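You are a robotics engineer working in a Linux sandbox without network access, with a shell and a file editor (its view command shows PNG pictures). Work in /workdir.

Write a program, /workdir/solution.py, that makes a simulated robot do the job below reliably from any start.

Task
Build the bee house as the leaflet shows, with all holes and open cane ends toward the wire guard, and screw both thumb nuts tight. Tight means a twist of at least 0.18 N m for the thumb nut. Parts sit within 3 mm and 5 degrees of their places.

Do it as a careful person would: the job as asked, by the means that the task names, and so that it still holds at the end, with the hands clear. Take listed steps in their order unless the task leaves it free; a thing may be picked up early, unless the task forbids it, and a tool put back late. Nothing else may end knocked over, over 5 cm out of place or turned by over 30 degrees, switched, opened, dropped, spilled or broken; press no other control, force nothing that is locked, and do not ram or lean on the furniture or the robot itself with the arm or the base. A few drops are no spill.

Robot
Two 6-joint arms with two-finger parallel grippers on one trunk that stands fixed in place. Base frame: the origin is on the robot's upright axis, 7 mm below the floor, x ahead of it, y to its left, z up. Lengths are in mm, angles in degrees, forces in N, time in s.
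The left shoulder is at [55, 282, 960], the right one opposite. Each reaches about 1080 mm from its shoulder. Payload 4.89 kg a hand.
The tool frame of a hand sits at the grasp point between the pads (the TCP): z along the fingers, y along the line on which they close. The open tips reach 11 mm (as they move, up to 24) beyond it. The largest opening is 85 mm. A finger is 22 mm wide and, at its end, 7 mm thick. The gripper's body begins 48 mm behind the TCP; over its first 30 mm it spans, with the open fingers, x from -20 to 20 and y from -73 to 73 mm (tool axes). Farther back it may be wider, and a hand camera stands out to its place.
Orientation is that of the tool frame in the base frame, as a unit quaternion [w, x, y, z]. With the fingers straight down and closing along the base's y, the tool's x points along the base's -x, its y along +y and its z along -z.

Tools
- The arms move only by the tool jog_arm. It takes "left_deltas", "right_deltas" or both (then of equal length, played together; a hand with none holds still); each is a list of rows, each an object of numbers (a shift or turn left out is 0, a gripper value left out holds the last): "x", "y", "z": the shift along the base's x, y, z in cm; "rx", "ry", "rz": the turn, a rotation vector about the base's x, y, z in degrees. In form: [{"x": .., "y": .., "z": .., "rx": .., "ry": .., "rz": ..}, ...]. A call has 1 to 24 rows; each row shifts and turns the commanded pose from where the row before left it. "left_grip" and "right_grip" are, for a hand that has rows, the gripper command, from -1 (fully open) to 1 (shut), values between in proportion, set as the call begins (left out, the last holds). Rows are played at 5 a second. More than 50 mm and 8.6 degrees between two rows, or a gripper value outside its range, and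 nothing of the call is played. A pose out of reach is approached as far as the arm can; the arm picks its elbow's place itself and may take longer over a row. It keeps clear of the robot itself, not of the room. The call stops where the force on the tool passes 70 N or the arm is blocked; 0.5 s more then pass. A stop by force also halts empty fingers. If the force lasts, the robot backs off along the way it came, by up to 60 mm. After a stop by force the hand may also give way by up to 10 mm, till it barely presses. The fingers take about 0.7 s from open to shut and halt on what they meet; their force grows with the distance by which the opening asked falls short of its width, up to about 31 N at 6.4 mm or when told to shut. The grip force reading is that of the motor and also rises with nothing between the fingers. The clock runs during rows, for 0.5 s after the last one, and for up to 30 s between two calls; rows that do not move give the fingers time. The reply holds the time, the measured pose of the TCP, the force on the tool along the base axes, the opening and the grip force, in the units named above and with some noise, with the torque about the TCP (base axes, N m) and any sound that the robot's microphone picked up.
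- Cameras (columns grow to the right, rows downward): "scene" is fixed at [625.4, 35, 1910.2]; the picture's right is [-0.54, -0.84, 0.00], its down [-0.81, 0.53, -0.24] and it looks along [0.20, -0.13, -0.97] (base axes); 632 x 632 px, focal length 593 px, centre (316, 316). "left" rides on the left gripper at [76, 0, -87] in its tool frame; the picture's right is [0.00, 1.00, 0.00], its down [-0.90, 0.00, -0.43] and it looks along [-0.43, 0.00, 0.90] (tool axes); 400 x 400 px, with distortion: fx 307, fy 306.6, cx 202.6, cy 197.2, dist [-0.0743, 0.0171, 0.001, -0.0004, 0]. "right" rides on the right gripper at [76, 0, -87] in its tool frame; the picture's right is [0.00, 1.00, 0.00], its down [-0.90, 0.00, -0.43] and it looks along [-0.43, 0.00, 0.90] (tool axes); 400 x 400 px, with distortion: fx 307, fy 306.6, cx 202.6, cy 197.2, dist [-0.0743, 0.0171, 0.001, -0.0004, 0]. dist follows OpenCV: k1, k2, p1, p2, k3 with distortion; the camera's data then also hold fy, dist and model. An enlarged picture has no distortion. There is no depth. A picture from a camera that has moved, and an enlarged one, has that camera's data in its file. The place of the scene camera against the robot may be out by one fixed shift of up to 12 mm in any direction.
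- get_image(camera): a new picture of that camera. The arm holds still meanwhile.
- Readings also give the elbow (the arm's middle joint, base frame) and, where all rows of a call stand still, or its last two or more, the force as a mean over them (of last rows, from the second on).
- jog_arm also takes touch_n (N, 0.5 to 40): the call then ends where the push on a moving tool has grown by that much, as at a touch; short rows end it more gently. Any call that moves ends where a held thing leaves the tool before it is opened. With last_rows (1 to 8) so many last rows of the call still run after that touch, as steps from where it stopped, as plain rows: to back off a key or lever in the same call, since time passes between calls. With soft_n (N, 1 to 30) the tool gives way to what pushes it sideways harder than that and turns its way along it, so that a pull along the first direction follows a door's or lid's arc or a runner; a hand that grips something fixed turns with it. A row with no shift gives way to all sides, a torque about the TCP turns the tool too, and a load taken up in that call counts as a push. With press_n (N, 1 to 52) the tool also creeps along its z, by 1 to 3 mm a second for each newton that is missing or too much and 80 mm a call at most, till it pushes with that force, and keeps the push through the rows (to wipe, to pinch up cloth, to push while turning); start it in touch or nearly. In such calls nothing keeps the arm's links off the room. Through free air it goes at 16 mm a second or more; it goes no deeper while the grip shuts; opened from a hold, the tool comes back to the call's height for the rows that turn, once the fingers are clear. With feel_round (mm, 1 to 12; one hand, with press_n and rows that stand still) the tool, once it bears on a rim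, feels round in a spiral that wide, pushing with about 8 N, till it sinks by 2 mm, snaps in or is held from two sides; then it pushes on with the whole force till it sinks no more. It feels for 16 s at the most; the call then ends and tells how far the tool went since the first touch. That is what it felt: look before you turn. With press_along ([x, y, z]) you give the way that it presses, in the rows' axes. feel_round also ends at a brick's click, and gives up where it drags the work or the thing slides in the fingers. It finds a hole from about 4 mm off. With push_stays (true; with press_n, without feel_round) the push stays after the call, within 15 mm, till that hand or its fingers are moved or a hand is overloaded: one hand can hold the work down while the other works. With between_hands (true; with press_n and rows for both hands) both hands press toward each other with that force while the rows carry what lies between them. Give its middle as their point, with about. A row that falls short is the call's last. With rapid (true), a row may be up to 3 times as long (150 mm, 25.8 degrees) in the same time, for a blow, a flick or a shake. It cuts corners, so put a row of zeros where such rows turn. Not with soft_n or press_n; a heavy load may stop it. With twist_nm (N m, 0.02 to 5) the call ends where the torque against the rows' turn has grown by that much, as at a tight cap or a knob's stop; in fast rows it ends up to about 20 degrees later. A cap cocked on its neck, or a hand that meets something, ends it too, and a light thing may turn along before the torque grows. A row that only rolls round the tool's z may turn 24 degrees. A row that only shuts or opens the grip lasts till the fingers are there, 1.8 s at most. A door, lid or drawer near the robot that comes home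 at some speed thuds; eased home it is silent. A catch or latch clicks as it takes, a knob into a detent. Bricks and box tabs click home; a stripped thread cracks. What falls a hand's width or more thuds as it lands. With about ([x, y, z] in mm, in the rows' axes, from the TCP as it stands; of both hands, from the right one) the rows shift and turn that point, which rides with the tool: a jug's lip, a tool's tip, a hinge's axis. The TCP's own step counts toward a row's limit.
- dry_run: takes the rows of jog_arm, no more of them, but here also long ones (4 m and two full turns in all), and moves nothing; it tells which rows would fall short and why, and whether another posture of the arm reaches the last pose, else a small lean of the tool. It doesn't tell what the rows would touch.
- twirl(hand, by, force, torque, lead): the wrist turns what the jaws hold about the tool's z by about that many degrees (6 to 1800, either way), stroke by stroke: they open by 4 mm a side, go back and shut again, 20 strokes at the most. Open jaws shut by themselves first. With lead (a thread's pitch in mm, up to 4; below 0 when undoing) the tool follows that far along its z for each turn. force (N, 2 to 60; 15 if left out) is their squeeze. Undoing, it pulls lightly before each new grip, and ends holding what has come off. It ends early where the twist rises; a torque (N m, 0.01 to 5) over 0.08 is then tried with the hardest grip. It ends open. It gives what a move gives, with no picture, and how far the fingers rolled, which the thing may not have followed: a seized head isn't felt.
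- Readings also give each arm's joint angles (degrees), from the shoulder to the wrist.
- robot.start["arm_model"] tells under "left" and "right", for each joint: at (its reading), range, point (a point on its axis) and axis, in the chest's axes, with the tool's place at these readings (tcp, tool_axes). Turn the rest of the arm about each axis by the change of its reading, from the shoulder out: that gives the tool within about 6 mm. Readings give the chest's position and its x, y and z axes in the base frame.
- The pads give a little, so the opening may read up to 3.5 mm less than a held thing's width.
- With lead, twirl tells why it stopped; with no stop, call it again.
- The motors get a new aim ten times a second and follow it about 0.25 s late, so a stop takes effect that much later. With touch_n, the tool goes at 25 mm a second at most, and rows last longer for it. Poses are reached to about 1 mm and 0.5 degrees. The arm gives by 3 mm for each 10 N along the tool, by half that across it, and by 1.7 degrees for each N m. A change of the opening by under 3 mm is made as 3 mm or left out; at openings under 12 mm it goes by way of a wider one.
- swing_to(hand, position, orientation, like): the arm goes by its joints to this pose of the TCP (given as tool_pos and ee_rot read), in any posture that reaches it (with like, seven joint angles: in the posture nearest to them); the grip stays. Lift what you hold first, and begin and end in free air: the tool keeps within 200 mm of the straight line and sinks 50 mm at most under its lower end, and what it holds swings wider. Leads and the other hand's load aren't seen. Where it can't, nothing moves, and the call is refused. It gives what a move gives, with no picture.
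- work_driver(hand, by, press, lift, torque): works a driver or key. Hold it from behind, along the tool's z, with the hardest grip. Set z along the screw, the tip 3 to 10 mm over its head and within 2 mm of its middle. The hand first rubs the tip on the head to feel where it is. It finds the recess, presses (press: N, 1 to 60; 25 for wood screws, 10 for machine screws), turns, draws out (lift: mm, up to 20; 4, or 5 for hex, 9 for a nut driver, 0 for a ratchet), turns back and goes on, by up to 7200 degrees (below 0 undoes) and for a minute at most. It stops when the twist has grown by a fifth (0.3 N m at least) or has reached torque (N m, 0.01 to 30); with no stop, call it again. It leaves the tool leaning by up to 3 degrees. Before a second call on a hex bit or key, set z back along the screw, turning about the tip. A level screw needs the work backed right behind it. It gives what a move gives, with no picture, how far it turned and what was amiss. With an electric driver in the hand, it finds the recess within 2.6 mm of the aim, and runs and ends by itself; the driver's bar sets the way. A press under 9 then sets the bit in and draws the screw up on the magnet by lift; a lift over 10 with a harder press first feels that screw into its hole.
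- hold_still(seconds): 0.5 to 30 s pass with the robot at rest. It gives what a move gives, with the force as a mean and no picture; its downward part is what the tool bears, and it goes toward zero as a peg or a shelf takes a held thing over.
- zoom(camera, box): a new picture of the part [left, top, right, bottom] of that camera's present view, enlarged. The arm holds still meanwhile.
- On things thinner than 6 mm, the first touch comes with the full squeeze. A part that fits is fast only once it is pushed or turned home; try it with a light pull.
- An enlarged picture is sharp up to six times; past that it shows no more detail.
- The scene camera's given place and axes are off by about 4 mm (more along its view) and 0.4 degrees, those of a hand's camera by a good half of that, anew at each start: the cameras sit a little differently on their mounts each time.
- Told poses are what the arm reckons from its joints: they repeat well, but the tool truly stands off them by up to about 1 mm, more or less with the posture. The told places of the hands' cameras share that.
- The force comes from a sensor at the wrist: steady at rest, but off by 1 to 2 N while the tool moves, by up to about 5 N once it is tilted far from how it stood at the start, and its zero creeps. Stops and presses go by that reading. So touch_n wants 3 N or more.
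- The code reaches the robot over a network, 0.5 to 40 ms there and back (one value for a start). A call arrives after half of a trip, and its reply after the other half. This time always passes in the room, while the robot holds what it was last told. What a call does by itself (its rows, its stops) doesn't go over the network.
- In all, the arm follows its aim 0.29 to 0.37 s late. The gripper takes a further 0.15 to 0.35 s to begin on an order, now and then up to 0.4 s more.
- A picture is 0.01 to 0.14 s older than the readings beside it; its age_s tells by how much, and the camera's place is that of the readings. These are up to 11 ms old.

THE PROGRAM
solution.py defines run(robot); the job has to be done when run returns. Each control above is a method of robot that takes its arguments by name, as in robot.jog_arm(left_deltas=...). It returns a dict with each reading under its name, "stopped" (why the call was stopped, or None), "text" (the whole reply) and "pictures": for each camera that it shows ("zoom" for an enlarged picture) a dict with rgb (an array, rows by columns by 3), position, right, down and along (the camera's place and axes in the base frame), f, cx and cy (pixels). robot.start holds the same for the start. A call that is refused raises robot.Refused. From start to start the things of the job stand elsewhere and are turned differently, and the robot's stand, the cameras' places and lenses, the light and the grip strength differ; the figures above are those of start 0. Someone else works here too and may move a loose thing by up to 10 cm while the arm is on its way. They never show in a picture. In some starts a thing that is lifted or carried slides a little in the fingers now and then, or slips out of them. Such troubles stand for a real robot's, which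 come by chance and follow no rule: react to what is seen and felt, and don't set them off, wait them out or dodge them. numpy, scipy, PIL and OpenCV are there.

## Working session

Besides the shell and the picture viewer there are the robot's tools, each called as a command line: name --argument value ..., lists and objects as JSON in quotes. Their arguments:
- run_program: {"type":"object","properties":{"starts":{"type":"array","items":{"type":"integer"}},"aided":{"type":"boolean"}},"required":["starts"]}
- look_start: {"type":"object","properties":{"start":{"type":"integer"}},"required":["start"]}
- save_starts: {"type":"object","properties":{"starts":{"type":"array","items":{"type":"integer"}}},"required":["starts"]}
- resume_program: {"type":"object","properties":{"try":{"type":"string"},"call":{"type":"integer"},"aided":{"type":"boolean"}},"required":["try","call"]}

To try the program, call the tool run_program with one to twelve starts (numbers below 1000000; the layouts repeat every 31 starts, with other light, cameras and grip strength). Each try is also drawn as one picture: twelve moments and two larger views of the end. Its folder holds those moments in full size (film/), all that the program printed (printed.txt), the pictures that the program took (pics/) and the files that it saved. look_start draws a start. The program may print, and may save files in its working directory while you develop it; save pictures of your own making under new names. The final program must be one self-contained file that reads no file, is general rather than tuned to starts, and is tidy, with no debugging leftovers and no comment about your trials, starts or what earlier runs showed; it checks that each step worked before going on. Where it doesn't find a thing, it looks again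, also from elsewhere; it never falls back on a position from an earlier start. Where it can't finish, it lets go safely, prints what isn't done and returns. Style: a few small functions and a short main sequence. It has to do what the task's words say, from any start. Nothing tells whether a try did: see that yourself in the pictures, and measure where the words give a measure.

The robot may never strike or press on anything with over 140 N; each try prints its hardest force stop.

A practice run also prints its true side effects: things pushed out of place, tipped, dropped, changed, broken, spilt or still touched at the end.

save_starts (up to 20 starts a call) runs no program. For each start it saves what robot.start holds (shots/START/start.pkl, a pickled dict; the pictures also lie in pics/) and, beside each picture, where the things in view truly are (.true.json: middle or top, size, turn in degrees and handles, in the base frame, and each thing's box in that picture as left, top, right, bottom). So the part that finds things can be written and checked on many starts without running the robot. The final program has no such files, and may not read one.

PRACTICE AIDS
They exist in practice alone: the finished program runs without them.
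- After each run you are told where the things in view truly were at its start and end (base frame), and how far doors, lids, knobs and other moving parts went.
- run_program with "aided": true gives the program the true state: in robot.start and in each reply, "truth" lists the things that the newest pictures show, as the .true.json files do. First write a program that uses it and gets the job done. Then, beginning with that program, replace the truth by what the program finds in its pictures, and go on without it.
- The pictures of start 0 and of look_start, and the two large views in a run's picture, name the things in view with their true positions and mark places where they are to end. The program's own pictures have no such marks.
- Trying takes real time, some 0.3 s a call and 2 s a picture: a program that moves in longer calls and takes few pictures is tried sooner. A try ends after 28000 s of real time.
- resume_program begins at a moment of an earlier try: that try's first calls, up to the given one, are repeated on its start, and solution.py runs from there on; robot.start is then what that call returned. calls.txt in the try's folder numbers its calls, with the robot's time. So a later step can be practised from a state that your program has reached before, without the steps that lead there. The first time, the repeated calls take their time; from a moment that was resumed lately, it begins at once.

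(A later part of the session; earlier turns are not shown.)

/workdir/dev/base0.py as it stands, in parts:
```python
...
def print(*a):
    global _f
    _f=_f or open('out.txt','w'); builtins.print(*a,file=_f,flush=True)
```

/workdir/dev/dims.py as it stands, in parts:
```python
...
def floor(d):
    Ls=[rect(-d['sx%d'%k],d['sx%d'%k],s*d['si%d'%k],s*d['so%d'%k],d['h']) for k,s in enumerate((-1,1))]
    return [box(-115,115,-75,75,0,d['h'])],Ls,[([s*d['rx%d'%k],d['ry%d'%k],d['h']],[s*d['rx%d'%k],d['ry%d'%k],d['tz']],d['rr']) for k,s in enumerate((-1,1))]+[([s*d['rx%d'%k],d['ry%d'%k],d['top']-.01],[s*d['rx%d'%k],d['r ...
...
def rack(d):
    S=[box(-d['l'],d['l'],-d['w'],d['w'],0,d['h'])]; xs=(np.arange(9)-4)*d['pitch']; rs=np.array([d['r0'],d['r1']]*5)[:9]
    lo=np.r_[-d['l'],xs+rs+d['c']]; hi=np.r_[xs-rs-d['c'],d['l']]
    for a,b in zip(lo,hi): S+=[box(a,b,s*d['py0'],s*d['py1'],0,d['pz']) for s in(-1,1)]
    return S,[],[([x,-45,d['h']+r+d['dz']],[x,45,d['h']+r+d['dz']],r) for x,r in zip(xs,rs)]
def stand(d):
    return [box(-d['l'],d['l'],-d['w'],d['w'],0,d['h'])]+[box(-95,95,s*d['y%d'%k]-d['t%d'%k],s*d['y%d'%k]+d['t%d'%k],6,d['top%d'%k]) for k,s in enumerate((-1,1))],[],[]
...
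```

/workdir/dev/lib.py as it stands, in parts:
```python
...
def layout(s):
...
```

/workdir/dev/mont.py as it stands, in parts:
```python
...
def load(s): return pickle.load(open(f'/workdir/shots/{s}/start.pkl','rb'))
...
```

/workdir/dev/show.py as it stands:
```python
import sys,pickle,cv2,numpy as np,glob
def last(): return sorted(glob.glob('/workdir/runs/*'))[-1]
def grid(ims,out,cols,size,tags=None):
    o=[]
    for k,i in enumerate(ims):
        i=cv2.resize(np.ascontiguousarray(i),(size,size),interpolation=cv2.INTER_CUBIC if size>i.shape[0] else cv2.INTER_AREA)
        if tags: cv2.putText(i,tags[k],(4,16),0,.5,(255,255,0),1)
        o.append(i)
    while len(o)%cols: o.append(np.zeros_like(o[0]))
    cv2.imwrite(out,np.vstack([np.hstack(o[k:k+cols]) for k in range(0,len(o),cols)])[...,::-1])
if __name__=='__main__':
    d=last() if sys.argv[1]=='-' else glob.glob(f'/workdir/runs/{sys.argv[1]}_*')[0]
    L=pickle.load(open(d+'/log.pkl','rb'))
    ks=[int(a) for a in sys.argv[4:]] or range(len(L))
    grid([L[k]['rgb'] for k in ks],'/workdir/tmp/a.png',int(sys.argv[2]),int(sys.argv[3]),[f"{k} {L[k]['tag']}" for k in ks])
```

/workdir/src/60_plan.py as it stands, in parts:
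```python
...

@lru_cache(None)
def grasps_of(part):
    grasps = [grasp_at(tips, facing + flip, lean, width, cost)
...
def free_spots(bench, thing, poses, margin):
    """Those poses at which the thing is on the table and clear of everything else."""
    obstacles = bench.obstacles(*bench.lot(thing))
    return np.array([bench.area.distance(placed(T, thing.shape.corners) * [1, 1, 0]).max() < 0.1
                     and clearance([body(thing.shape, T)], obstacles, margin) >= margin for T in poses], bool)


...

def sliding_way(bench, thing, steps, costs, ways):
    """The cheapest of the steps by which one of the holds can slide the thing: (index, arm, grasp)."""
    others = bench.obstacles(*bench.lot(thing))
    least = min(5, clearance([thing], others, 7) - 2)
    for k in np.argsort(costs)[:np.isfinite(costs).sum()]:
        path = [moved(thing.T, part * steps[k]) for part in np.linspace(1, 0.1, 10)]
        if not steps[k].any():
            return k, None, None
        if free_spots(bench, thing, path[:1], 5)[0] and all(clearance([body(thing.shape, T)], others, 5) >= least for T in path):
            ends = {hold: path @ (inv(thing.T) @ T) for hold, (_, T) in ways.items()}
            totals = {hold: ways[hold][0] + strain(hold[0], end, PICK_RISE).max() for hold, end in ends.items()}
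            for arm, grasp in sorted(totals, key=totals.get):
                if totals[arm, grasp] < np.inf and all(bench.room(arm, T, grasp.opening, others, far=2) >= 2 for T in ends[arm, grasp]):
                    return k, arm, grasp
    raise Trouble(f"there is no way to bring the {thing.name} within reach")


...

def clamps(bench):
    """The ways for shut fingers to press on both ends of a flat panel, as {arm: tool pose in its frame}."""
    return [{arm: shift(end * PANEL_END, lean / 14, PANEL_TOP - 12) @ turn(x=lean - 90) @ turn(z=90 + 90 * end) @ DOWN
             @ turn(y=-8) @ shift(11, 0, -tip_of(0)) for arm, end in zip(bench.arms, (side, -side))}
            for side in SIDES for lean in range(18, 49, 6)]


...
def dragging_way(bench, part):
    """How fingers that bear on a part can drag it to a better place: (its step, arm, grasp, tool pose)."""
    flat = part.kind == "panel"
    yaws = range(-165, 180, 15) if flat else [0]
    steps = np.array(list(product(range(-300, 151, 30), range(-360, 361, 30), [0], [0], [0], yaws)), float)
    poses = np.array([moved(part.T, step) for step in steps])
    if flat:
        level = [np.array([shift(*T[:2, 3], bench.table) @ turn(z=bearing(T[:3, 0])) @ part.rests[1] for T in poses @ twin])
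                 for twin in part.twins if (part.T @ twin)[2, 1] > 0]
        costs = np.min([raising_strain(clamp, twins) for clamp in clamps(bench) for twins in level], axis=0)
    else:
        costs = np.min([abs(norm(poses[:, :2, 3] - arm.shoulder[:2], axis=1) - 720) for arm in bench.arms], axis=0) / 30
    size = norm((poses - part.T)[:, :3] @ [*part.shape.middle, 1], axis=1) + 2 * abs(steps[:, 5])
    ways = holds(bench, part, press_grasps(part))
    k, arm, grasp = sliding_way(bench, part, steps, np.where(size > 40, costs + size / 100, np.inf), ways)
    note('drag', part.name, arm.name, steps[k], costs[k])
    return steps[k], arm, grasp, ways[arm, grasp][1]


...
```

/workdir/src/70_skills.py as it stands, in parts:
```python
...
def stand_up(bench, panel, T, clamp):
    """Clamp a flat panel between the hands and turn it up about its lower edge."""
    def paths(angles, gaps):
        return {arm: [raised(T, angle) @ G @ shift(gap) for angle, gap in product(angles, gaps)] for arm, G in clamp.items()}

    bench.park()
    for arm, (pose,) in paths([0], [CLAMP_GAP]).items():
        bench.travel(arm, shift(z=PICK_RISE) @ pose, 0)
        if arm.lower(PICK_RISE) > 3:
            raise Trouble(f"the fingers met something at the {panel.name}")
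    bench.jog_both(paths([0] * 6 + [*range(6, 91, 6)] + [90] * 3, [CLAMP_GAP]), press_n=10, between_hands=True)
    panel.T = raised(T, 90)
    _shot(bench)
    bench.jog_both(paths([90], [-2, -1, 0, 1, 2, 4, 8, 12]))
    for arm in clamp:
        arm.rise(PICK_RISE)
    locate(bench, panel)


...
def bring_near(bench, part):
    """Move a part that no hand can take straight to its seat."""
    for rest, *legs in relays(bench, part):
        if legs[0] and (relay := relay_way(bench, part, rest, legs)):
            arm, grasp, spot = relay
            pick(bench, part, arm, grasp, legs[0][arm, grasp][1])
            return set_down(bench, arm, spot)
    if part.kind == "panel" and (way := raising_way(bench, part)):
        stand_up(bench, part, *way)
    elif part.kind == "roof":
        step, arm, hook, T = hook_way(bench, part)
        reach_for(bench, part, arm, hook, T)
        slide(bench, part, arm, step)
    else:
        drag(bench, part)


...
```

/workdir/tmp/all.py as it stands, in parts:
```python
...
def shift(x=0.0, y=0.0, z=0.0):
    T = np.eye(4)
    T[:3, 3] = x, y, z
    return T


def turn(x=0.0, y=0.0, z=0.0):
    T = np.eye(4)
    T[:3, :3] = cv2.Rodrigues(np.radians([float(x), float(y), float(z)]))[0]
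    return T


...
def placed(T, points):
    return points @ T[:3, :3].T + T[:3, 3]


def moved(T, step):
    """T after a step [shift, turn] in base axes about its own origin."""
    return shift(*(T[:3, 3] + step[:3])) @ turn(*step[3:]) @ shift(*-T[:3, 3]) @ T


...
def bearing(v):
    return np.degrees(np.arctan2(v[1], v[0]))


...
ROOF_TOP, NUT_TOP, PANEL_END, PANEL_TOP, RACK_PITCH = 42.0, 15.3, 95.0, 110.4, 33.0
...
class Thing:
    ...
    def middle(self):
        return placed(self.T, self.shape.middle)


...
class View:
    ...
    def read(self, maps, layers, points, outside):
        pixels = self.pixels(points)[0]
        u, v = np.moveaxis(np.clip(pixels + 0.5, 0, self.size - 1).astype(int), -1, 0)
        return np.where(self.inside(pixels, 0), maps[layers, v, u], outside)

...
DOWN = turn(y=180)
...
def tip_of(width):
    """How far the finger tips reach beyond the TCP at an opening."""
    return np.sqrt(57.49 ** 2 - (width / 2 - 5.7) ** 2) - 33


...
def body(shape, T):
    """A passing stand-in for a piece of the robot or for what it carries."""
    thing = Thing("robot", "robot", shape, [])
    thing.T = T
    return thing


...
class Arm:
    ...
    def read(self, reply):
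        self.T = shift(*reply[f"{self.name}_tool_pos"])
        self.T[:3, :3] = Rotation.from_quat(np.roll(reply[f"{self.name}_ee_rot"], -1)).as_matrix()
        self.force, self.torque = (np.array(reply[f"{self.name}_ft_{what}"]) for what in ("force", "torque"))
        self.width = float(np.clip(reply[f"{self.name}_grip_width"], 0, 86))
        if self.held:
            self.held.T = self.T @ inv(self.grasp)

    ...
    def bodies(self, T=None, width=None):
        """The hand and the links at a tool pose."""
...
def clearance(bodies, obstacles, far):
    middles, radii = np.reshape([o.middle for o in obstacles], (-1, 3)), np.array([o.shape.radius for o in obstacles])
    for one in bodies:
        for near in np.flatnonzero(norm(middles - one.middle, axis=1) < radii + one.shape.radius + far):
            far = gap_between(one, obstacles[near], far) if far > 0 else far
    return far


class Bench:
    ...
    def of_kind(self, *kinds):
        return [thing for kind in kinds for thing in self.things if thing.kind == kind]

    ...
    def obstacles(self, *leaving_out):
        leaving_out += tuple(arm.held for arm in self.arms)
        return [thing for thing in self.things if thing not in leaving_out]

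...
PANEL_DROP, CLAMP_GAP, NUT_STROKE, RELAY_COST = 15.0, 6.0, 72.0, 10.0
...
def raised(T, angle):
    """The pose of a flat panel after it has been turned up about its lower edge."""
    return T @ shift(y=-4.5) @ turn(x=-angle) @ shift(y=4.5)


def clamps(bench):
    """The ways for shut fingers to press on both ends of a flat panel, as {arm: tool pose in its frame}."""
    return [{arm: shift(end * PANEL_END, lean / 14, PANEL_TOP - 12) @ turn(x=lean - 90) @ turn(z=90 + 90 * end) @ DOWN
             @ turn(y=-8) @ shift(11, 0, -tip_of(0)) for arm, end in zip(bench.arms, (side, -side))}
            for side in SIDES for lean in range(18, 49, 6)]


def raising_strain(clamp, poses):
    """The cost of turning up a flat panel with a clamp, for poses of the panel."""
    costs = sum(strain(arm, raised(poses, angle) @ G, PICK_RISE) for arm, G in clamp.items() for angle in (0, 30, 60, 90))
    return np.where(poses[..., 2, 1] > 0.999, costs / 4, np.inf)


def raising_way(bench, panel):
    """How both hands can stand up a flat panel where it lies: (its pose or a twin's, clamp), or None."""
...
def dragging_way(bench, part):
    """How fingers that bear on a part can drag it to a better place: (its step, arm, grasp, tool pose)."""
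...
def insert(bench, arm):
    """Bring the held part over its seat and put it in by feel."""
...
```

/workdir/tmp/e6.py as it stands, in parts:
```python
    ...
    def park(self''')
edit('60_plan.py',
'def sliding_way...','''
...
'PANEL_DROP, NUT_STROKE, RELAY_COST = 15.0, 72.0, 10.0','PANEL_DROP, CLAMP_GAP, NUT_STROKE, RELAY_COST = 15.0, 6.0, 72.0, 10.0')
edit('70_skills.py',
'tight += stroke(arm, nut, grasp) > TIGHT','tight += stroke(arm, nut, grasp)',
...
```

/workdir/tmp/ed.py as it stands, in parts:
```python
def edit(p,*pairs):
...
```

```bash
cd /workdir && cat dev/wrap.py dev/state.py dev/lib.py dev/mkresume.py tmp/body.py tmp/study3.py tmp/ed.py
```

```text
# ---- development recorder
import pickle, traceback, builtins, time as _time
_out = []
def note(*a):
    if not _out: _out.append(open('out.txt', 'w'))
    np.set_printoptions(suppress=True, precision=2, linewidth=200)
    builtins.print('[%d %.0fs]' % (len(_Rec.log), _Rec.now), *a, file=_out[0], flush=True)
class _Rec:
    log, now = [], 0
    def __init__(s, robot):
        s._r, s.start, s.Refused = robot, robot.start, robot.Refused
        s._f = open('rec.pkl', 'wb'); s._put('start', {}, robot.start); _Rec.log = []
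    def _put(s, n, k, r):
        r = dict(r); r['pictures'] = {c: dict(p, rgb=cv2.imencode('.png', p['rgb'])[1]) for c, p in (r.get('pictures') or {}).items()}
        pickle.dump((n, k, r), s._f); s._f.flush(); _Rec.log.append(n); _Rec.now = r.get('time', _Rec.now)
    def __getattr__(s, n):
        def call(**k):
            r = getattr(s._r, n)(**k); s._put(n, k, r); return r
        return call
_look, _states = Bench.look, []
def _looked(b, *a, **k):
    v = _look(b, *a, **k)
    if not _states: _states.append(open('states.pkl', 'wb'))
    pickle.dump((len(_Rec.log), _dump(b)), _states[0]); _states[0].flush()
    return v
Bench.look = _looked
_run = run
def run(robot):
    t, c = _time.time(), _time.process_time(); _out.clear(); _states.clear()
    try: _run(_Rec(robot))
    except Exception: note(traceback.format_exc()); print(traceback.format_exc()[-250:])
    print('real %.0f s, cpu %.0f s, calls %d' % (_time.time() - t, _time.process_time() - c, len(_Rec.log)))
def _nut_truth(bench, nut):
    r = bench.robot
    class Z:
        def zoom(s, **k): s.rep = r.zoom(**k); return s.rep
    z = bench.scene.robot = Z(); bench.scene.picture(nut.T[None, :3, 3], 1); bench.scene.robot = r
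    note('NUT', [x for x in z.rep.get('truth') or [] if 'nut' in x['name']])
_tighten = tighten
def tighten(bench, nut):
    _tighten(bench, nut)
    if 'truth' in bench.robot.start: bench.park(); _nut_truth(bench, nut)

def _dump(b):
    ix = lambda t: None if t is None else b.things.index(t)
    return dict(things=[(t.T, ix(t.holder)) for t in b.things], table=b.table, area=b.area and b.area.corners[:, :2],
                cams=[(c.T, c.cast, c.fixing, dict(c.lens, rgb=[0] * len(c.lens['rgb']))) for c in [b.scene] + [a.camera for a in b.arms]],
                arms=[(a.T, a.aim, a.width, ix(a.held), a.grasp) for a in b.arms])
def _restore(b, s):
    th = lambda i: None if i is None else b.things[i]
    for t, (T, h) in zip(b.things, s['things']): t.T, t.holder = T, th(h)
    b.table = s['table']
    if s['area'] is not None: b.area = Shape([prism(s['area'][ConvexHull(s['area']).vertices], 2, -9, 9)])
    for c, v in zip([b.scene] + [a.camera for a in b.arms], s['cams']): c.T, c.cast, c.fixing, c.lens = v
    for a, v in zip(b.arms, s['arms']): a.T, a.aim, a.width, a.held, a.grasp = *v[:3], th(v[3]), v[4]
import sys,glob,pickle,time; sys.path.insert(0,'/workdir/dev')
exec(compile(''.join(open(f).read() for f in sorted(glob.glob('/workdir/src/*.py'))),'/workdir/tmp/all.py','exec'))
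open('/workdir/tmp/all.py','w').write(''.join(open(f).read() for f in sorted(glob.glob('/workdir/src/*.py'))))
from tr import truth; from mont import load
from show import grid as tiles, last
np.set_printoptions(suppress=True,precision=2,linewidth=200)
def overlay(view,things,size=800):
    k=size/view.size[0]; im=cv2.resize(view.image,(size,size),interpolation=cv2.INTER_CUBIC).clip(0,255).astype('u1')
    for t in things:
        if t.T is None: continue
        s=Sight(view,t)
        if len(s.edges)<3: continue
        s.match(.8)
        for q,h in zip(view.pixels(placed(t.T,s.edges[:,:3]))[0],s.hits()): cv2.circle(im,tuple((((q+.5)*k-.5)*16).astype(int)),20,(0,255,255) if h else (255,0,255),-1,cv2.LINE_AA,4)
    return im
def note(*a): print(*a)
def rundir(tag):
    if tag=='-': return last()
    return sorted(glob.glob(f'/workdir/runs/{tag}'.replace(':','_start')) or glob.glob(f'/workdir/runs/{tag}_*') or glob.glob(f'/workdir/runs/*_{tag}'))[-1]
def records(tag):
    out=[]
    with open(rundir(tag)+'/rec.pkl','rb') as f:
        while True:
            try: out.append(pickle.load(f))
            except EOFError: return out
def decoded(r): return dict(r,pictures={c:dict(p,rgb=cv2.imdecode(p['rgb'],1)) for c,p in r['pictures'].items()})
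class End(BaseException): pass
class Replay:
    class Refused(Exception): pass
    def __init__(s,tag,stop=None):
        s.L=records(tag); s.start=decoded(s.L[0][2]); s.i=0; s.stop=stop or len(s.L)-1
    def __getattr__(s,n):
        def call(**k):
            if s.i>=s.stop: raise End
            s.i+=1
            if s.L[s.i][0]!=n: print('diverged at',s.i,n,s.L[s.i][0]); raise End
            return decoded(s.L[s.i][2])
        return call
def all_views(tag,only=None):
    r=Replay(tag); b=Bench(r); out=[]; TR=[]
    for i,(n,k,rep) in enumerate(r.L):
        for x in rep.get('truth') or []:
            if not any(y['name']==x['name'] and y['centre']==x['centre'] for y in TR): TR.append(x)
        if 'left_tool_pos' in rep:
            for a in b.arms: a.read(rep)
        if n=='zoom' and (only is None or i in only):
            cam={'scene':b.scene,'left':b.arms[0].camera,'right':b.arms[1].camera}[k['camera']]
            v=View(decoded(rep)['pictures']['zoom'],cam,b.things+[x for a in b.arms for x in a.bodies()]); v.i=i
            if cam.arm: v.tool,v.w=cam.arm.T,cam.arm.width
            out.append(v)
    return b,out,TR
def vec(T): return np.r_[T[:3,3],turn_of(T)]
def layout(s):
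    class R: start=load(s)
    b=Bench(R); TR=truth(s); used=[]
    for t in b.things: t.T=None
    for t in b.things:
        for x in TR:
            if t.name.split()[-1] in x['name'] and abs(x['size'][2]-(t.shape.high-t.shape.low)[2])<1.6 and x not in used:
                used.append(x); t.T=shift(*x['centre'])@turn(z=x['yaw'])@shift(*-t.shape.middle); break
    C=pickle.load(open(f'/workdir/tmp/coarse{s}.pkl','rb')); D=dict(C)
    off=np.median([t.T[:3,3]-D[t.name][:3,3] for t in b.of_kind('tray','floor') if D[t.name] is not None and t.T is not None],0); b.table=740+off[2]
    for t in b.things:
        for i,(n,T) in enumerate(C):
            if n==t.name and T is not None and t.T is None: t.T=shift(*off)@T; C[i]=(n,None); break
    b.leaflet.T=b.leaflet.T@turn(z=90)
    cs=[c for c in b.of_kind('cane') if c.T is not None]
    if len(cs)==9: b.rack.T=shift(*np.mean([c.T[:2,3] for c in cs],0),b.table)@turn(z=bearing(cs[0].T[:3,0]))
    g,p=b.of_kind('panel')
    if p.T is not None:
        k=np.sign((b.stand.T[:3,3]-p.T[:3,3])@p.T[:3,1]) if b.stand.T is not None else -1
        g.T=p.T@shift(y=44*k); b.stand.T=p.T@shift(0,22*k,-6)
    for c in cs: c.holder=b.rack
    g.holder=p.holder=b.stand
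    for a in b.arms: a.T=a.aim=a.home
    keep=b.things; b.things=[t for t in keep if t.T is not None]; b.mark_area(); b.things=keep
    for t in b.things: t.T=np.eye(4) if t.T is None else t.T
    return b
exec(open('/workdir/dev/state.py').read())
def states(tag):
    out={}
    with open(rundir(tag)+'/states.pkl','rb') as f:
        while True:
            try: i,s=pickle.load(f); out[i]=s
            except EOFError: return out
records=lru_cache(4)(records); states=lru_cache(4)(states)
@lru_cache(4)
def bench_of(tag): return Bench(Replay(tag))
def moment(tag,*calls):
    b=bench_of(tag); _restore(b,states(tag)[calls[-1]]); L=records(tag); vs=[]
    for i in calls:
        cam={'scene':b.scene,'left':b.arms[0].camera,'right':b.arms[1].camera}[L[i][1]['camera']]
        vs.append(View(decoded(L[i][2])['pictures']['zoom'],cam,b.things+[x for a in b.arms for x in a.bodies()]))
    return b,cam.arm,vs
def restate(tag):
    ns={}; src=open(rundir(tag)+'/solution.py').read().split('# ---- development recorder')[0]; exec(src,ns); ns['note']=lambda *a:None
    r=Replay(tag); look=ns['Bench'].look; f=open(rundir(tag)+'/states.pkl','wb')
    def looked(b,*a,**k):
        v=look(b,*a,**k); pickle.dump((r.i,_dump(b)),f); f.flush(); return v
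    ns['Bench'].look=looked
    try: ns['run'](r)
    except (End,Exception) as e: print('ended',r.i,repr(e))
# mkresume.py TAG CALL body.py -> builds solution.py that restores the last state before CALL and runs body's probe(bench)
from lib import *
import base64,os
tag,call=sys.argv[1],int(sys.argv[2]); S=states(tag); k=max(i for i in S if i<=call); L=records(tag)
st=decoded(L[0][2]); st={a:b for a,b in st.items() if a not in('truth','text')}; st['pictures']={c:dict(p,rgb=[0]*len(p['rgb'])) for c,p in st['pictures'].items()}
blob=base64.b64encode(pickle.dumps((S[k],st))).decode()
open('/workdir/tmp/probe.py','w').write(f'''
import base64, pickle
_S,_start=pickle.loads(base64.b64decode("{blob}"))
def resumed(robot):
    now=robot.start; robot.start=_start; b=Bench(robot); _restore(b,_S)
    for a in b.arms:
        if a.held and (now[a.name+'_grip_width']<3 or now[a.name+'_grasp_force']<3): a.held=None
        a.read(now); a.aim=a.T
    return b
'''+open(sys.argv[3]).read()+'\ndef run(robot): probe(resumed(robot))\n')
os.system('/workdir/dev/build.sh dev tmp/probe.py'); print('state',k)
def probe(b):
    g,p=b.of_kind('panel'); g.T=np.array([[-0.9771, -0.0, 0.2126, 919.9789], [0.2126, -0.0, 0.9771, 145.3242], [-0.0, 1.0, 0.0, 736.1868], [0.0, 0.0, 0.0, 1.0]]); g.T[:3,:3]=Rotation.from_matrix(g.T[:3,:3]).as_matrix(); g.holder=None
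    arm=b.arms[0]
    def see(g,t,r=40):
        v=b.look(arm.camera); before=g.T
        poses=[shift(*g.middle)@turn(z=y)@shift(*-g.middle)@g.T for y in range(-45,46,3)]
        m=best_guess([v],[g],guesses([v],[g],poses,grid(range(-r,r+1,3),range(-r,r+1,3)),6))
        note(t,round(m,2),g.middle,round(bearing(g.T[:3,0]),1),arm.T[:3,3],arm.force,arm.torque,arm.width)
    def rub(g,yaw,rate,press,r=12):
        T=min([grasp_at(g.middle+4.5*UP,bearing(g.T[:3,0])+f,l,85,0).G for f in (90,270) for l in (0,)],key=lambda T:strain(arm,T,45))
        b.travel(arm,shift(z=30)@T,85); arm.lower(36,5); A=arm.aim
        n=8*max(1,round(abs(yaw)/rate/(6.1*r)))
        poses=[moved(A,np.r_[r*np.sin(k*np.pi/4),r*(np.cos(k*np.pi/4)-1),0,0,0,yaw*k/n]) for k in range(1,n+1)]
        y0=bearing(g.T[:3,0]); s=arm.jog([A]*3+poses,press_n=press,press_along=[0,0,-1]); note('  f',arm.force,arm.torque); arm.jog(line(arm.aim,shift(z=60)@arm.aim,12)+[shift(z=60)@arm.aim]); arm.aim=arm.T
        g.T=shift(*g.middle)@turn(z=yaw/2)@shift(*-g.middle)@g.T
        see(g,'rub %s'%[yaw,rate,press,r,s]); note('   followed',round(wrapped(bearing(g.T[:3,0])-y0),1))
    rub(g,12,0.2,15); 
    arm.lower(66,5); arm.jog(line(arm.aim,shift(-20,-50)@arm.aim,10),press_n=6,press_along=[0,0,-1]); arm.jog(line(arm.aim,shift(z=60)@arm.aim,12)+[shift(z=60)@arm.aim]); arm.aim=arm.T; see(g,'drag',70)
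    rub(g,40,0.2,15); rub(g,-40,0.4,15); rub(g,-40,0.2,7); rub(g,40,0.4,25)
    locate(b,b.stand); like,arm,grasp,T=direct_way(b,p); pick(b,p,arm,grasp,T)
    spot=shift(670,190,b.table+3)@turn(z=bearing(p.T[:3,0])); spot=moved(spot,np.r_[0,0,0,20,0,0])
    b.travel(arm,spot@arm.grasp); arm.let_go(85,45)
    p.T=shift(670,190,b.table+4.5)@turn(x=90); b.travel(arm,shift(690,135,b.table+120)@DOWN); see(p,'flat')
    rub(p,30,0.2,15); rub(p,-30,0.4,15); rub(p,30,0.2,7); rub(p,-30,0.4,25); rub(p,30,0.1,15)
import sys; sys.path.insert(0,'dev')
import lib
from lib import *
lib.note=lambda *a:None
for s in eval(sys.argv[1]):
    b=layout(s); t0=time.time(); out=[]; rnd=np.random.default_rng(s)
    try: b.floor.T=pickle.load(open(f'tmp/floor{s}.pkl','rb'))
    except OSError: b.floor.T=floor_way(b)[1]; pickle.dump(b.floor.T,open(f'tmp/floor{s}.pkl','wb'))
    for p in b.parts:
        if p.kind=='roof': break
        if p.kind=='panel':
            p.holder=None
            while True:
                c=b.stand.middle+rnd.uniform(0,.7)*(b.floor.middle-b.stand.middle)+rnd.normal(0,50,3)
                p.T=shift(*c[:2],b.table)@turn(z=rnd.uniform(0,360))@shift(y=55)@p.rests[1]
                if clearance([p],b.obstacles(p),3)>=3: break
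            tag='%4d %4d %4d:'%(*c[:2],bearing(p.T[:3,0]))
            for _ in range(3):
                if w:=raising_way(b,p): p.T=raised(w[0],90); tag+=' up'+(' D' if direct_way(b,p) else ' r'); break
                try: st,a,g,T=dragging_way(b,p); p.T=moved(p.T,st); tag+=' %s(%d %d %d)'%(a.name[0],*p.middle[:2],st[5])
                except Trouble: tag+=' XXX%d'%len(holds(b,p,press_grasps(p))); break
            out.append(tag)
        p.T,p.holder=b.floor.T@p.seat,b.floor
    print('%2d'%s,' | '.join(out),'%.0fs'%(time.time()-t0),flush=True)
def edit(p,*pairs):
    p='/workdir/src/'+p; s=open(p).read()
    for a,b in zip(pairs[::2],pairs[1::2]):
        if '...' in a and a.count('\n')==0 and a.startswith(('def ','    def ')):
            i=s.index(a.split('...')[0]); ind=len(a)-len(a.lstrip())
            import re
            m=re.search(r'\n\n+(?= {0,%d}\S)'%ind,s[i:]); j=i+m.start() if m else len(s.rstrip('\n'))
            s=s[:i]+b.strip('\n')+s[j:] if b else s[:i].rstrip('\n')+s[j:]
        else:
            assert s.count(a)==1,(p,s.count(a),a); s=s.replace(a,b)
    open(p,'w').write(s)
```

```bash
cd /workdir && nproc && free -g && python - <<'E'
s=open('dev/wrap.py').read()
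s=s[:s.index('def _nut_truth')]
open('dev/wrap.py','w').write(s)
E
cat > tmp/study4.py <<'E'
import sys; sys.path.insert(0,'dev')
import lib
from lib import *
lib.note=lambda *a:None
def why(b,p):
    ws=sorted(product(p.T @ p.twins, clamps(b)), key=lambda way: raising_strain(way[1], way[0]))
    for T,clamp in ws[:3]:
        c=raising_strain(clamp,T)
        if c==np.inf: print('    inf'); break
        msg=[]
        for angle in range(0,91,15):
            R=raised(T,angle)
            poses = [(arm, R @ G @ shift(CLAMP_GAP, 0, -3)) for arm, G in clamp.items()]
            for arm,pose in poses:
                bs=arm.bodies(pose,0)
                for i,x in enumerate(bs):
                    h=placed(x.T,x.shape.corners)[:,2].min()-b.table
                    if h<2: msg.append((angle,arm.name[0],i,'table',round(h)))
                    for o in b.obstacles(p):
                        g=clearance([x],[o],2)
                        if g<2: msg.append((angle,arm.name[0],i,o.name))
            g=clearance(*(arm.bodies(pose, 0) for arm, pose in poses), 10)
            if g<10: msg.append((angle,'arms',round(g)))
        print('    ',round(float(c),1),msg[:8])
for s in eval(sys.argv[1]):
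    b=layout(s); t0=time.time(); out=[]; rnd=np.random.default_rng(s)
    b.floor.T=pickle.load(open(f'tmp/floor{s}.pkl','rb'))
    for p in b.parts:
        if p.kind=='roof': break
        if p.kind=='panel':
            p.holder=None
            while True:
                c=b.stand.middle+rnd.uniform(0,.7)*(b.floor.middle-b.stand.middle)+rnd.normal(0,50,3)
                p.T=shift(*c[:2],b.table)@turn(z=rnd.uniform(0,360))@shift(y=55)@p.rests[1]
                if clearance([p],b.obstacles(p),3)>=3: break
            if not raising_way(b,p):
                try:
                    st,a,g,T=dragging_way(b,p); p.T=moved(p.T,st); print(s,p.middle,bearing(p.T[:3,0]), 'floor',b.floor.middle)
                    if not raising_way(b,p): why(b,p)
                except Trouble: print(s,'XXX')
        p.T,p.holder=b.floor.T@p.seat,b.floor
E
time python tmp/study4.py "range(6)"
```

```text
2
               total        used        free      shared  buff/cache   available
Mem:               3           0           3           0           0           3
Swap:              0           0           0
0 [760.55 111.05 751.75] 67.77728611209807 floor [ 901. -172.  836.]
0 [775.79 116.73 751.75] -98.37392743640346 floor [ 901. -172.  836.]
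     0.9 [(0, 'r', 0, 'yellow tray'), (0, 'r', 0, 'blue tray'), (0, 'r', 0, 'wire guard')]
    inf
1 [734.6   78.87 737.75] 61.196589718963274 floor [ 886. -176.  822.]
     0.8 [(60, 'l', 0, 'back panel'), (75, 'l', 0, 'back panel'), (90, 'l', 0, 'back panel')]
    inf
1 [736.32  63.5  737.75] 64.17314875780775 floor [ 886. -176.  822.]
     0.8 [(0, 'r', 0, 'yellow tray'), (0, 'r', 0, 'blue tray')]
    inf
2 [764.19 120.16 739.35] 86.67588535521332 floor [ 881. -168.  823.]
     1.0 [(0, 'r', 0, 'yellow tray'), (0, 'r', 0, 'blue tray'), (0, 'r', 0, 'thin cane')]
    inf
2 [776.92 127.64 739.35] 77.20248237724601 floor [ 881. -168.  823.]
     0.9 [(0, 'r', 0, 'wire guard')]
    inf
3 XXX
3 [696.86 295.75 743.75] -130.71375445255373 floor [883. 127. 828.]
     1.1 [(0, 'r', 0, 'cane rack')]
     1.2 [(0, 'r', 0, 'cane rack')]
    inf
4 [724.72 205.38 747.35] 83.64809951821067 floor [898. -41. 831.]
     0.9 [(0, 'r', 0, 'cane rack'), (0, 'r', 0, 'green tray'), (0, 'r', 0, 'yellow tray'), (0, 'r', 0, 'blue tray'), (90, 'l', 0, 'back panel')]
    inf
4 [736.3  208.21 747.35] -120.7676644372652 floor [898. -41. 831.]
     1.0 [(0, 'r', 0, 'cane rack')]
    inf
5 [761.83 103.29 750.75] 74.70340142342572 floor [ 873. -198.  835.]
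     0.8 [(0, 'l', 0, 'back panel'), (0, 'r', 0, 'yellow tray'), (0, 'r', 0, 'blue tray')]
    inf
5 [776.95  90.93 750.75] -100.49464811230865 floor [ 873. -198.  835.]
     0.8 [(0, 'r', 0, 'floor'), (0, 'r', 0, 'yellow tray'), (0, 'r', 0, 'blue tray'), (0, 'r', 0, 'thin cane'), (15, 'r', 0, 'blue tray')]
    inf
real	0m34.037s
user	0m34.650s
sys	0m0.227s
```

```bash
cd /workdir/tmp && cat > e7.py <<'E'
from ed import edit
edit('60_plan.py',
'def sliding_way(bench, thing, steps, costs, ways):\n    """The cheapest of the steps by which one of the holds can slide the thing: (index, arm, grasp)."""',
'def sliding_way(bench, thing, steps, costs, ways, suits=lambda T: True):\n    """The cheapest of the steps by which one of the holds can slide the thing to a pose that suits: (index, arm, grasp)."""',
'        if free_spots(bench, thing, path[:1], 5)[0] and all(clearance([body(thing.shape, T)], others, 5) >= least for T in path):\n',
'        if (free_spots(bench, thing, path[:1], 5)[0] and all(clearance([body(thing.shape, T)], others, 5) >= least for T in path)\n                and suits(path[0])):\n',
'def raising_way...','''
def raising_way(bench, panel, pose, margin=2.0):
    """How both hands can stand up a panel that lies flat at a pose: (that pose or its twin, clamp), or None."""
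    def clear(T, clamp):
        hands = [arm.bodies(T @ G @ shift(CLAMP_GAP, 0, -3), 0) for arm, G in clamp.items()]
        return clearance(hands[0] + hands[1], bench.obstacles(panel), margin) >= margin and clearance(*hands, 10) >= 10

    for T, clamp in sorted(product(pose @ panel.twins, clamps(bench)), key=lambda way: raising_strain(way[1], way[0])):
        if raising_strain(clamp, T) < np.inf and all(clear(raised(T, angle), clamp) for angle in range(0, 91, 15)):
            return T, clamp
    return None
''',
'    k, arm, grasp = sliding_way(bench, part, steps, np.where(size > 40, costs + size / 100, np.inf), ways)\n',
'    k, arm, grasp = sliding_way(bench, part, steps, np.where(size > 40, costs + size / 100, np.inf), ways,\n                                lambda T: not flat or raising_way(bench, part, T, 12))\n',
'raising_strain(clamp, twins) for','raising_strain(clamp, shift(12) @ twins) for',
'def clamps(bench):','@lru_cache(None)\ndef clamps(bench):')
edit('70_skills.py','raising_way(bench, part))','raising_way(bench, part, part.T))','    _shot(bench)\n','')
E
python e7.py; cd ..; sed -i 's/raising_way(b,p)/raising_way(b,p,p.T)/' tmp/study3.py; time python tmp/study3.py "range(16)"
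```

```text
 0  928  140  -67: XXX29 |  988   58  -23: XXX24 6s
 1  823   82  -13: XXX56 |  826    3  -10: XXX148 9s
 2  843  123 -123: XXX63 |  838  128  152: l(741 174 -90) up D 10s
 3  917  363 -105: XXX24 |  852  339  154: XXX80 8s
 4  815  194 -141: XXX38 |  754  204  179: l(736 238 60) up D 6s
 5  918   92    0: XXX22 |  961   74 -115: XXX48 10s
 6  878   98  -42: XXX42 |  918  -56  -57: XXX34 7s
 7  888  199  168: XXX38 |  837  206   -3: XXX88 9s
 8  719  195   34: l(738 157 30) up D |  883  226   18: l(735 164 45) up D 7s
 9  831  270  -93: l(722 236 150) up D |  842  282  -42: l(710 258 -75) up D 8s
10  788  251  -83: XXX54 |  786  246  107: l(698 218 -30) up D 7s
11  908   83 -162: XXX18 |  856  160  154: l(678 175 -60) up D 11s
12  775  205   23: XXX58 |  841  213  -20: XXX80 13s
13  960  -37   -5: XXX5 |  812  155 -161: l(745 144 60) up D 6s
14  850   79  143: XXX52 |  938   32  166: l(727 125 75) up D 9s
15  898  219 -154: XXX29 |  886  298  -19: XXX80 5s
real	2m12.825s
user	2m15.015s
sys	0m0.292s
```

```bash
cd /workdir && cat tmp/t3.py; python - <<'E'
import sys; sys.path.insert(0,'dev')
from lib import *
st=load(0)
for k,v in st['arm_model']['left'].items(): print(k,v)
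for s in range(0,31):
    b=layout(s)
    print(s,'floor',b.floor.middle[:2].round(),round(bearing(b.floor.T[:3,0])),'stand',b.stand.middle[:2].round(),round(bearing(b.stand.T[:3,0])),'rack',b.rack.middle[:2].round(),round(bearing(b.rack.T[:3,0])),'roof',b.of_kind('roof')[0].middle[:2].round(),'nuts',[n.middle[:2].round() for n in b.of_kind('nut')],'area',b.area.low[:2].round(),b.area.high[:2].round())
E
```

```text
import sys; sys.path.insert(0,"/workdir/dev")
from lib import *
b,arm,vs=moment('019:64',318); g,p=b.of_kind('panel'); g.holder=None
keep=b.things; b.things=[]
for yaw in range(15,180,15):
    print('yaw',yaw)
    for x in range(950,550,-75):
        row=''
        for y in range(500,-501,-100):
            g.T=shift(x,y,b.table)@turn(z=yaw)@shift(y=55)@g.rests[1]
            c=min(raising_strain(cl,g.T) for cl in clamps(b))
            row+='.' if c==np.inf else '#' if raising_way(b,g) else 'o'
        print('  ',x,row,end='')
    print()
at [2.14, 23.41, 0.0, 81.58, 104.97, 89.97, 2.15]
range [[-170.0, 170.0], [-95.0, 112.0], [0.0, 0.0], [2.0, 164.0], [-66.0, 273.0], [-170.0, 170.0], [-175.0, 175.0]]
point [[60.0, 420.0, 0.0], [54.8, 282.1, 0.0], [54.8, 282.1, 0.0], [228.5, 406.7, 390.0], [606.9, 392.5, 288.6], [602.2, 265.6, 288.6], [702.1, 261.8, 188.6]]
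axis [[0.0, 0.0, -1.0], [0.0374, 0.9993, 0.0], [0.0, 0.0, 0.0], [0.0374, 0.9993, 0.0], [-0.0374, -0.9993, 0.0], [0.9993, -0.0374, -0.0003], [0.0003, 0.0005, 1.0]]
slides [False, False, False, False, False, False, False]
tcp [702.0, 261.8, 46.5]
tool_axes [[-1.0, -0.0002, 0.0003], [-0.0002, 1.0, -0.0005], [-0.0003, -0.0005, -1.0]]
0 floor [ 912. -150.] 90 stand [963. 334.] 27 rack [ 731. -182.] -86 roof [ 930. -431.] nuts [array([ 769., -685.]), array([ 800., -594.])] area [ 652. -699.] [1260.  418.]
1 floor [ 908. -198.] 6 stand [783. 231.] -9 rack [ 693. -235.] -93 roof [ 887. -457.] nuts [array([ 745., -441.]), array([ 750., -498.])] area [ 633. -708.] [1224.  287.]
2 floor [ 881. -168.] -95 stand [837. 348.] 5 rack [ 718. -136.] -90 roof [ 907. -493.] nuts [array([ 674., -595.]), array([ 620., -583.])] area [ 606. -632.] [1258.  397.]
3 floor [883. 127.] -177 stand [777. 550.] 1 rack [691.  24.] -81 roof [ 897. -169.] nuts [array([ 808., -504.]), array([ 960., -395.])] area [ 562. -518.] [1245.  592.]
4 floor [942. -41.] -106 stand [681. 407.] 0 rack [745. -67.] -79 roof [1030. -363.] nuts [array([ 819., -476.]), array([ 905., -540.])] area [ 576. -554.] [1286.  447.]
5 floor [ 895. -198.] -81 stand [973. 253.] 7 rack [ 698. -222.] -83 roof [ 914. -482.] nuts [array([ 927., -659.]), array([ 761., -737.])] area [ 630. -751.] [1271.  306.]
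6 floor [ 841. -301.] 88 stand [901. 226.] -26 rack [ 649. -222.] -97 roof [ 846. -590.] nuts [array([ 632., -649.]), array([0., 0.])] area [ 546. -723.] [1231.  308.]
7 floor [896. -34.] 94 stand [937. 395.] -7 rack [ 703. -104.] -81 roof [ 955. -333.] nuts [array([ 754., -320.]), array([ 768., -493.])] area [ 621. -600.] [1272.  448.]
8 floor [920. -38.] -67 stand [766. 376.] 14 rack [ 738. -150.] -86 roof [ 993. -323.] nuts [array([ 771., -588.]), array([ 710., -454.])] area [ 621. -602.] [1288.  440.]
9 floor [904.  -1.] -78 stand [816. 446.] -5 rack [755. -81.] -78 roof [1034. -256.] nuts [array([ 871., -521.]), array([ 821., -297.])] area [ 590. -535.] [1260.  495.]
10 floor [915.  -6.] -78 stand [735. 425.] 17 rack [ 768. -101.] -85 roof [ 990. -305.] nuts [array([ 817., -299.]), array([ 864., -501.])] area [ 591. -515.] [1272.  494.]
11 floor [ 865. -114.] -84 stand [870. 349.] 15 rack [ 699. -163.] -95 roof [ 917. -384.] nuts [array([ 931., -598.]), array([ 956., -544.])] area [ 614. -705.] [1226.  415.]
12 floor [878.  19.] -172 stand [718. 418.] 4 rack [682. -82.] -85 roof [ 903. -225.] nuts [array([ 720., -489.]), array([1032., -348.])] area [ 595. -537.] [1247.  465.]
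13 floor [ 925. -222.] 86 stand [845. 319.] 5 rack [ 742. -164.] -96 roof [ 833. -526.] nuts [array([ 613., -571.]), array([ 614., -555.])] area [ 599. -651.] [1243.  368.]
14 floor [ 883. -139.] 158 stand [907. 279.] -7 rack [ 675. -186.] -95 roof [ 942. -587.] nuts [array([0., 0.]), array([0., 0.])] area [ 612. -715.] [1219.  332.]
15 floor [919.  35.] -162 stand [825. 512.] -14 rack [719.   4.] -81 roof [1000. -195.] nuts [array([ 897., -457.]), array([1013., -380.])] area [ 606. -471.] [1266.  576.]
16 floor [ 922. -174.] 78 stand [983. 307.] -36 rack [ 688. -133.] -94 roof [ 855. -398.] nuts [array([ 636., -628.]), array([ 672., -418.])] area [ 563. -683.] [1267.  401.]
17 floor [930. 141.] -7 stand [763. 559.] -21 rack [726.  47.] -84 roof [ 985. -155.] nuts [array([ 878., -457.]), array([ 793., -358.])] area [ 604. -471.] [1289.  634.]
18 floor [ 838. -304.] -177 stand [980. 173.] -16 rack [ 641. -236.] -101 roof [ 780. -603.] nuts [array([ 594., -671.]), array([ 636., -104.])] area [ 507. -733.] [1183.  240.]
19 floor [ 840. -240.] -109 stand [927. 249.] 11 rack [ 673. -211.] -96 roof [ 873. -621.] nuts [array([ 637., -721.]), array([0., 0.])] area [ 608. -749.] [1204.  309.]
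20 floor [ 904. -140.] 50 stand [908. 372.] 28 rack [ 696. -113.] -92 roof [1003. -484.] nuts [array([ 690., -562.]), array([ 707., -485.])] area [ 641. -664.] [1258.  456.]
21 floor [878.  65.] -17 stand [688. 503.] -21 rack [651.   4.] -85 roof [ 907. -220.] nuts [array([ 664., -381.]), array([0., 0.])] area [ 551. -448.] [1201.  578.]
22 floor [ 896. -125.] -94 stand [815. 321.] 5 rack [ 713. -133.] -88 roof [ 897. -418.] nuts [array([ 756., -637.]), array([ 850., -638.])] area [ 636. -652.] [1239.  370.]
23 floor [ 903. -406.] -92 stand [984. 115.] -41 rack [ 711. -340.] -111 roof [ 860. -713.] nuts [array([ 590., -715.]), array([ 666., -714.])] area [ 576. -858.] [1277.  214.]
24 floor [ 894. -334.] 174 stand [803. 180.] -33 rack [ 658. -318.] -94 roof [ 944. -634.] nuts [array([ 686., -744.]), array([ 646., -534.])] area [ 598. -758.] [1244.  270.]
25 floor [ 909. -277.] 32 stand [893. 207.] -42 rack [ 656. -286.] -96 roof [ 922. -664.] nuts [array([ 576., -689.]), array([ 747., -635.])] area [ 562. -791.] [1250.  307.]
26 floor [ 933. -227.] 121 stand [919. 259.] -28 rack [ 719. -252.] -103 roof [ 948. -519.] nuts [array([ 759., -531.]), array([ 784., -644.])] area [ 620. -730.] [1290.  343.]
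27 floor [ 871. -154.] 178 stand [902. 292.] 4 rack [ 648. -149.] -100 roof [ 852. -434.] nuts [array([ 740., -588.]), array([0., 0.])] area [ 559. -602.] [1224.  339.]
28 floor [ 896. -123.] -96 stand [837. 335.] -24 rack [ 726. -164.] -97 roof [ 966. -407.] nuts [array([ 750., -585.]), array([ 845., -618.])] area [ 658. -632.] [1285.  414.]
29 floor [ 912. -111.] 95 stand [970. 339.] -32 rack [ 743. -163.] -97 roof [ 983. -393.] nuts [array([ 942., -589.]), array([ 711., -503.])] area [ 675. -603.] [1271.  429.]
30 floor [ 886. -285.] -180 stand [999. 231.] -26 rack [ 671. -196.] -96 roof [ 837. -490.] nuts [array([ 836., -691.]), array([0., 0.])] area [ 558. -705.] [1248.  313.]
```

View /workdir/start0/pics/000_scene.png

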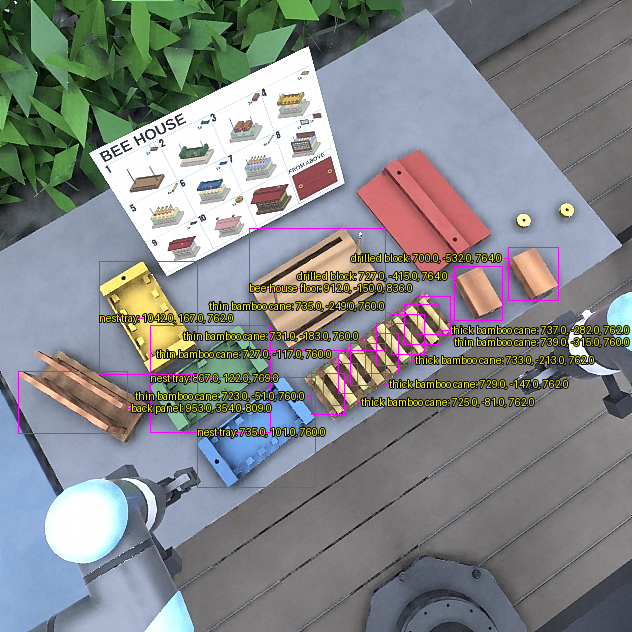

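```bash
cd /workdir/tmp && cat > e8.py <<'E'
from ed import edit
edit('60_plan.py','def clamps...','''
def clamps(bench):
    """The ways for shut fingers to press on both ends of a flat panel, as {arm: tool pose in its frame}."""
    return [{arm: shift(end * PANEL_END, lean / 14, PANEL_TOP - 12) @ turn(x=lean - 90) @ turn(z=90 + 90 * end) @ DOWN
             @ turn(y=-8) @ shift(11, 0, -tip_of(0)) @ turn(z=spin) for arm, end, spin in zip(bench.arms, (side, -side), spins)}
            for side in SIDES for lean in range(0, 49, 6) for spins in product((0, 180), repeat=2)]
''','T @ G @ shift(CLAMP_GAP, 0, -3)','T @ shift(np.sign(G[0, 3]) * CLAMP_GAP) @ G',
'''        return clearance(hands[0] + hands[1], bench.obstacles(panel), margin) >= margin and''','''        if min(placed(b.T, b.shape.corners)[:, 2].min() for h in hands for b in h[1:]) < bench.table + 5: return False
        return clearance(hands[0] + hands[1], bench.obstacles(panel), margin) >= margin and''')
E
python e8.py; cd ..; (python tmp/study3.py "range(8)" > tmp/o1.txt & python tmp/study3.py "range(8,16)" > tmp/o2.txt; wait); cat tmp/o1.txt tmp/o2.txt
```

```text
Still running in the background as job /tmp/bash_jobs.1000/feea7188f46b (pid 7763).
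```

```bash
cd /workdir; cat tmp/o1.txt tmp/o2.txt
```

```text
 0  928  140  -67: XXX29 |  988   58  -23: XXX24 111s
 1  823   82  -13: XXX56 |  826    3  -10: XXX148 64s
 2  843  123 -123: XXX63 |  838  128  152: l(741 174 -90) up D 121s
 3  917  363 -105: XXX24 |  852  339  154: XXX80 49s
 4  815  194 -141: XXX38 |  754  204  179: l(736 238 60) up D 37s
 5  918   92    0: XXX22 |  961   74 -115: XXX48 168s
 8  719  195   34: l(738 157 30) up D |  883  226   18: l(735 164 45) up D 48s
 9  831  270  -93: l(722 236 150) up D |  842  282  -42: l(710 258 -75) up D 50s
10  788  251  -83: l(687 248 165) up D |  786  246  107: l(723 234 -45) up D 41s
11  908   83 -162: XXX18 |  856  160  154: l(678 175 -60) up D 170s
12  775  205   23: XXX58 |  841  213  -20: XXX80 96s
13  960  -37   -5: XXX5 |  812  155 -161: l(745 144 60) up D 51s
```

```bash
cd /workdir; kill -- -$(cat /tmp/bash_jobs.1000/feea7188f46b/pid); cat > tmp/t4.py <<'E'
import sys; sys.path.insert(0,"/workdir/dev")
from lib import *
for s in (0,5,12):
    b=layout(s); b.floor.T=pickle.load(open(f'tmp/floor{s}.pkl','rb'))
    for p in b.parts:
        if p.kind=='panel': break
        p.T,p.holder=b.floor.T@p.seat,b.floor
    g=p; g.holder=None
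    yaws=range(30,160,20)
    print(s,'yaws',list(yaws),'y 500..-100')
    for x in range(900,620,-40):
        rows=[]
        for yaw in yaws:
            P=np.array([shift(x,y,b.table)@turn(z=yaw)@shift(y=55)@g.rests[1] for y in range(500,-101,-50)])
            c=np.min([raising_strain(cl,P) for cl in clamps(b)],0); fr=free_spots(b,g,P,5)
            rows.append(''.join(' ' if not f else '.' if k==np.inf else '#' if raising_way(b,g,T,12) else 'o' for T,k,f in zip(P,c,fr)))
        print(x,'|'.join(rows),flush=True)
E
timeout 500 python tmp/t4.py
```

```text
0 yaws [30, 50, 70, 90, 110, 130, 150] y 500..-100
900        ...   |       ..    |        .    |        .    |        .    |        .    |       ...   
860        ...   |        ..   |       oo    |       ..    |        ..   |       ..    |       ..    
820        ..    |       ..    |       oo    |       oo    |       ...   |       ...   |       ...   
780              |       ..    |       oo    |        o    |        o    |       ..    |         .   
740              |             |             |        o    |             |             |             
700              |             |             |             |             |             |             
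660              |             |             |             |             |             |             
5 yaws [30, 50, 70, 90, 110, 130, 150] y 500..-100
900         ..   |         .   |         .   |        ..   |         .   |         .   |        ...  
860         ..   |         .   |             |        .o   |         .   |        ..   |        ..   
820         ...  |        ..   |        oo   |        oo   |       ...   |        ..   |        ..   
780        ...   |        ..   |        oo   |        oo   |        oo   |        ..   |        ..   
740              |        ..   |        oo   |        oo   |        oo   |        ..   |          .  
700              |             |             |         o   |             |             |             
660              |             |             |             |             |             |             
12 yaws [30, 50, 70, 90, 110, 130, 150] y 500..-100
900     ...      |    ..       |    ..       |    ..       |    ..       |    ..       |    ..       
860     ...      |    ..       |    ..       |     .       |     .       |     .       |     .       
820     ...      |     ..      |     o       |     ..      |     ..      |     .       |     ..      
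780      ..      |     ..      |     oo      |     ..      |     ..      |     ..      |     ..      
740      ..      |     ..      |     oo      |     .o      |     ..      |     ..      |     ..      
700              |             |     oo      |     .o      |     ..      |             |             
660              |             |             |             |             |             |             
```

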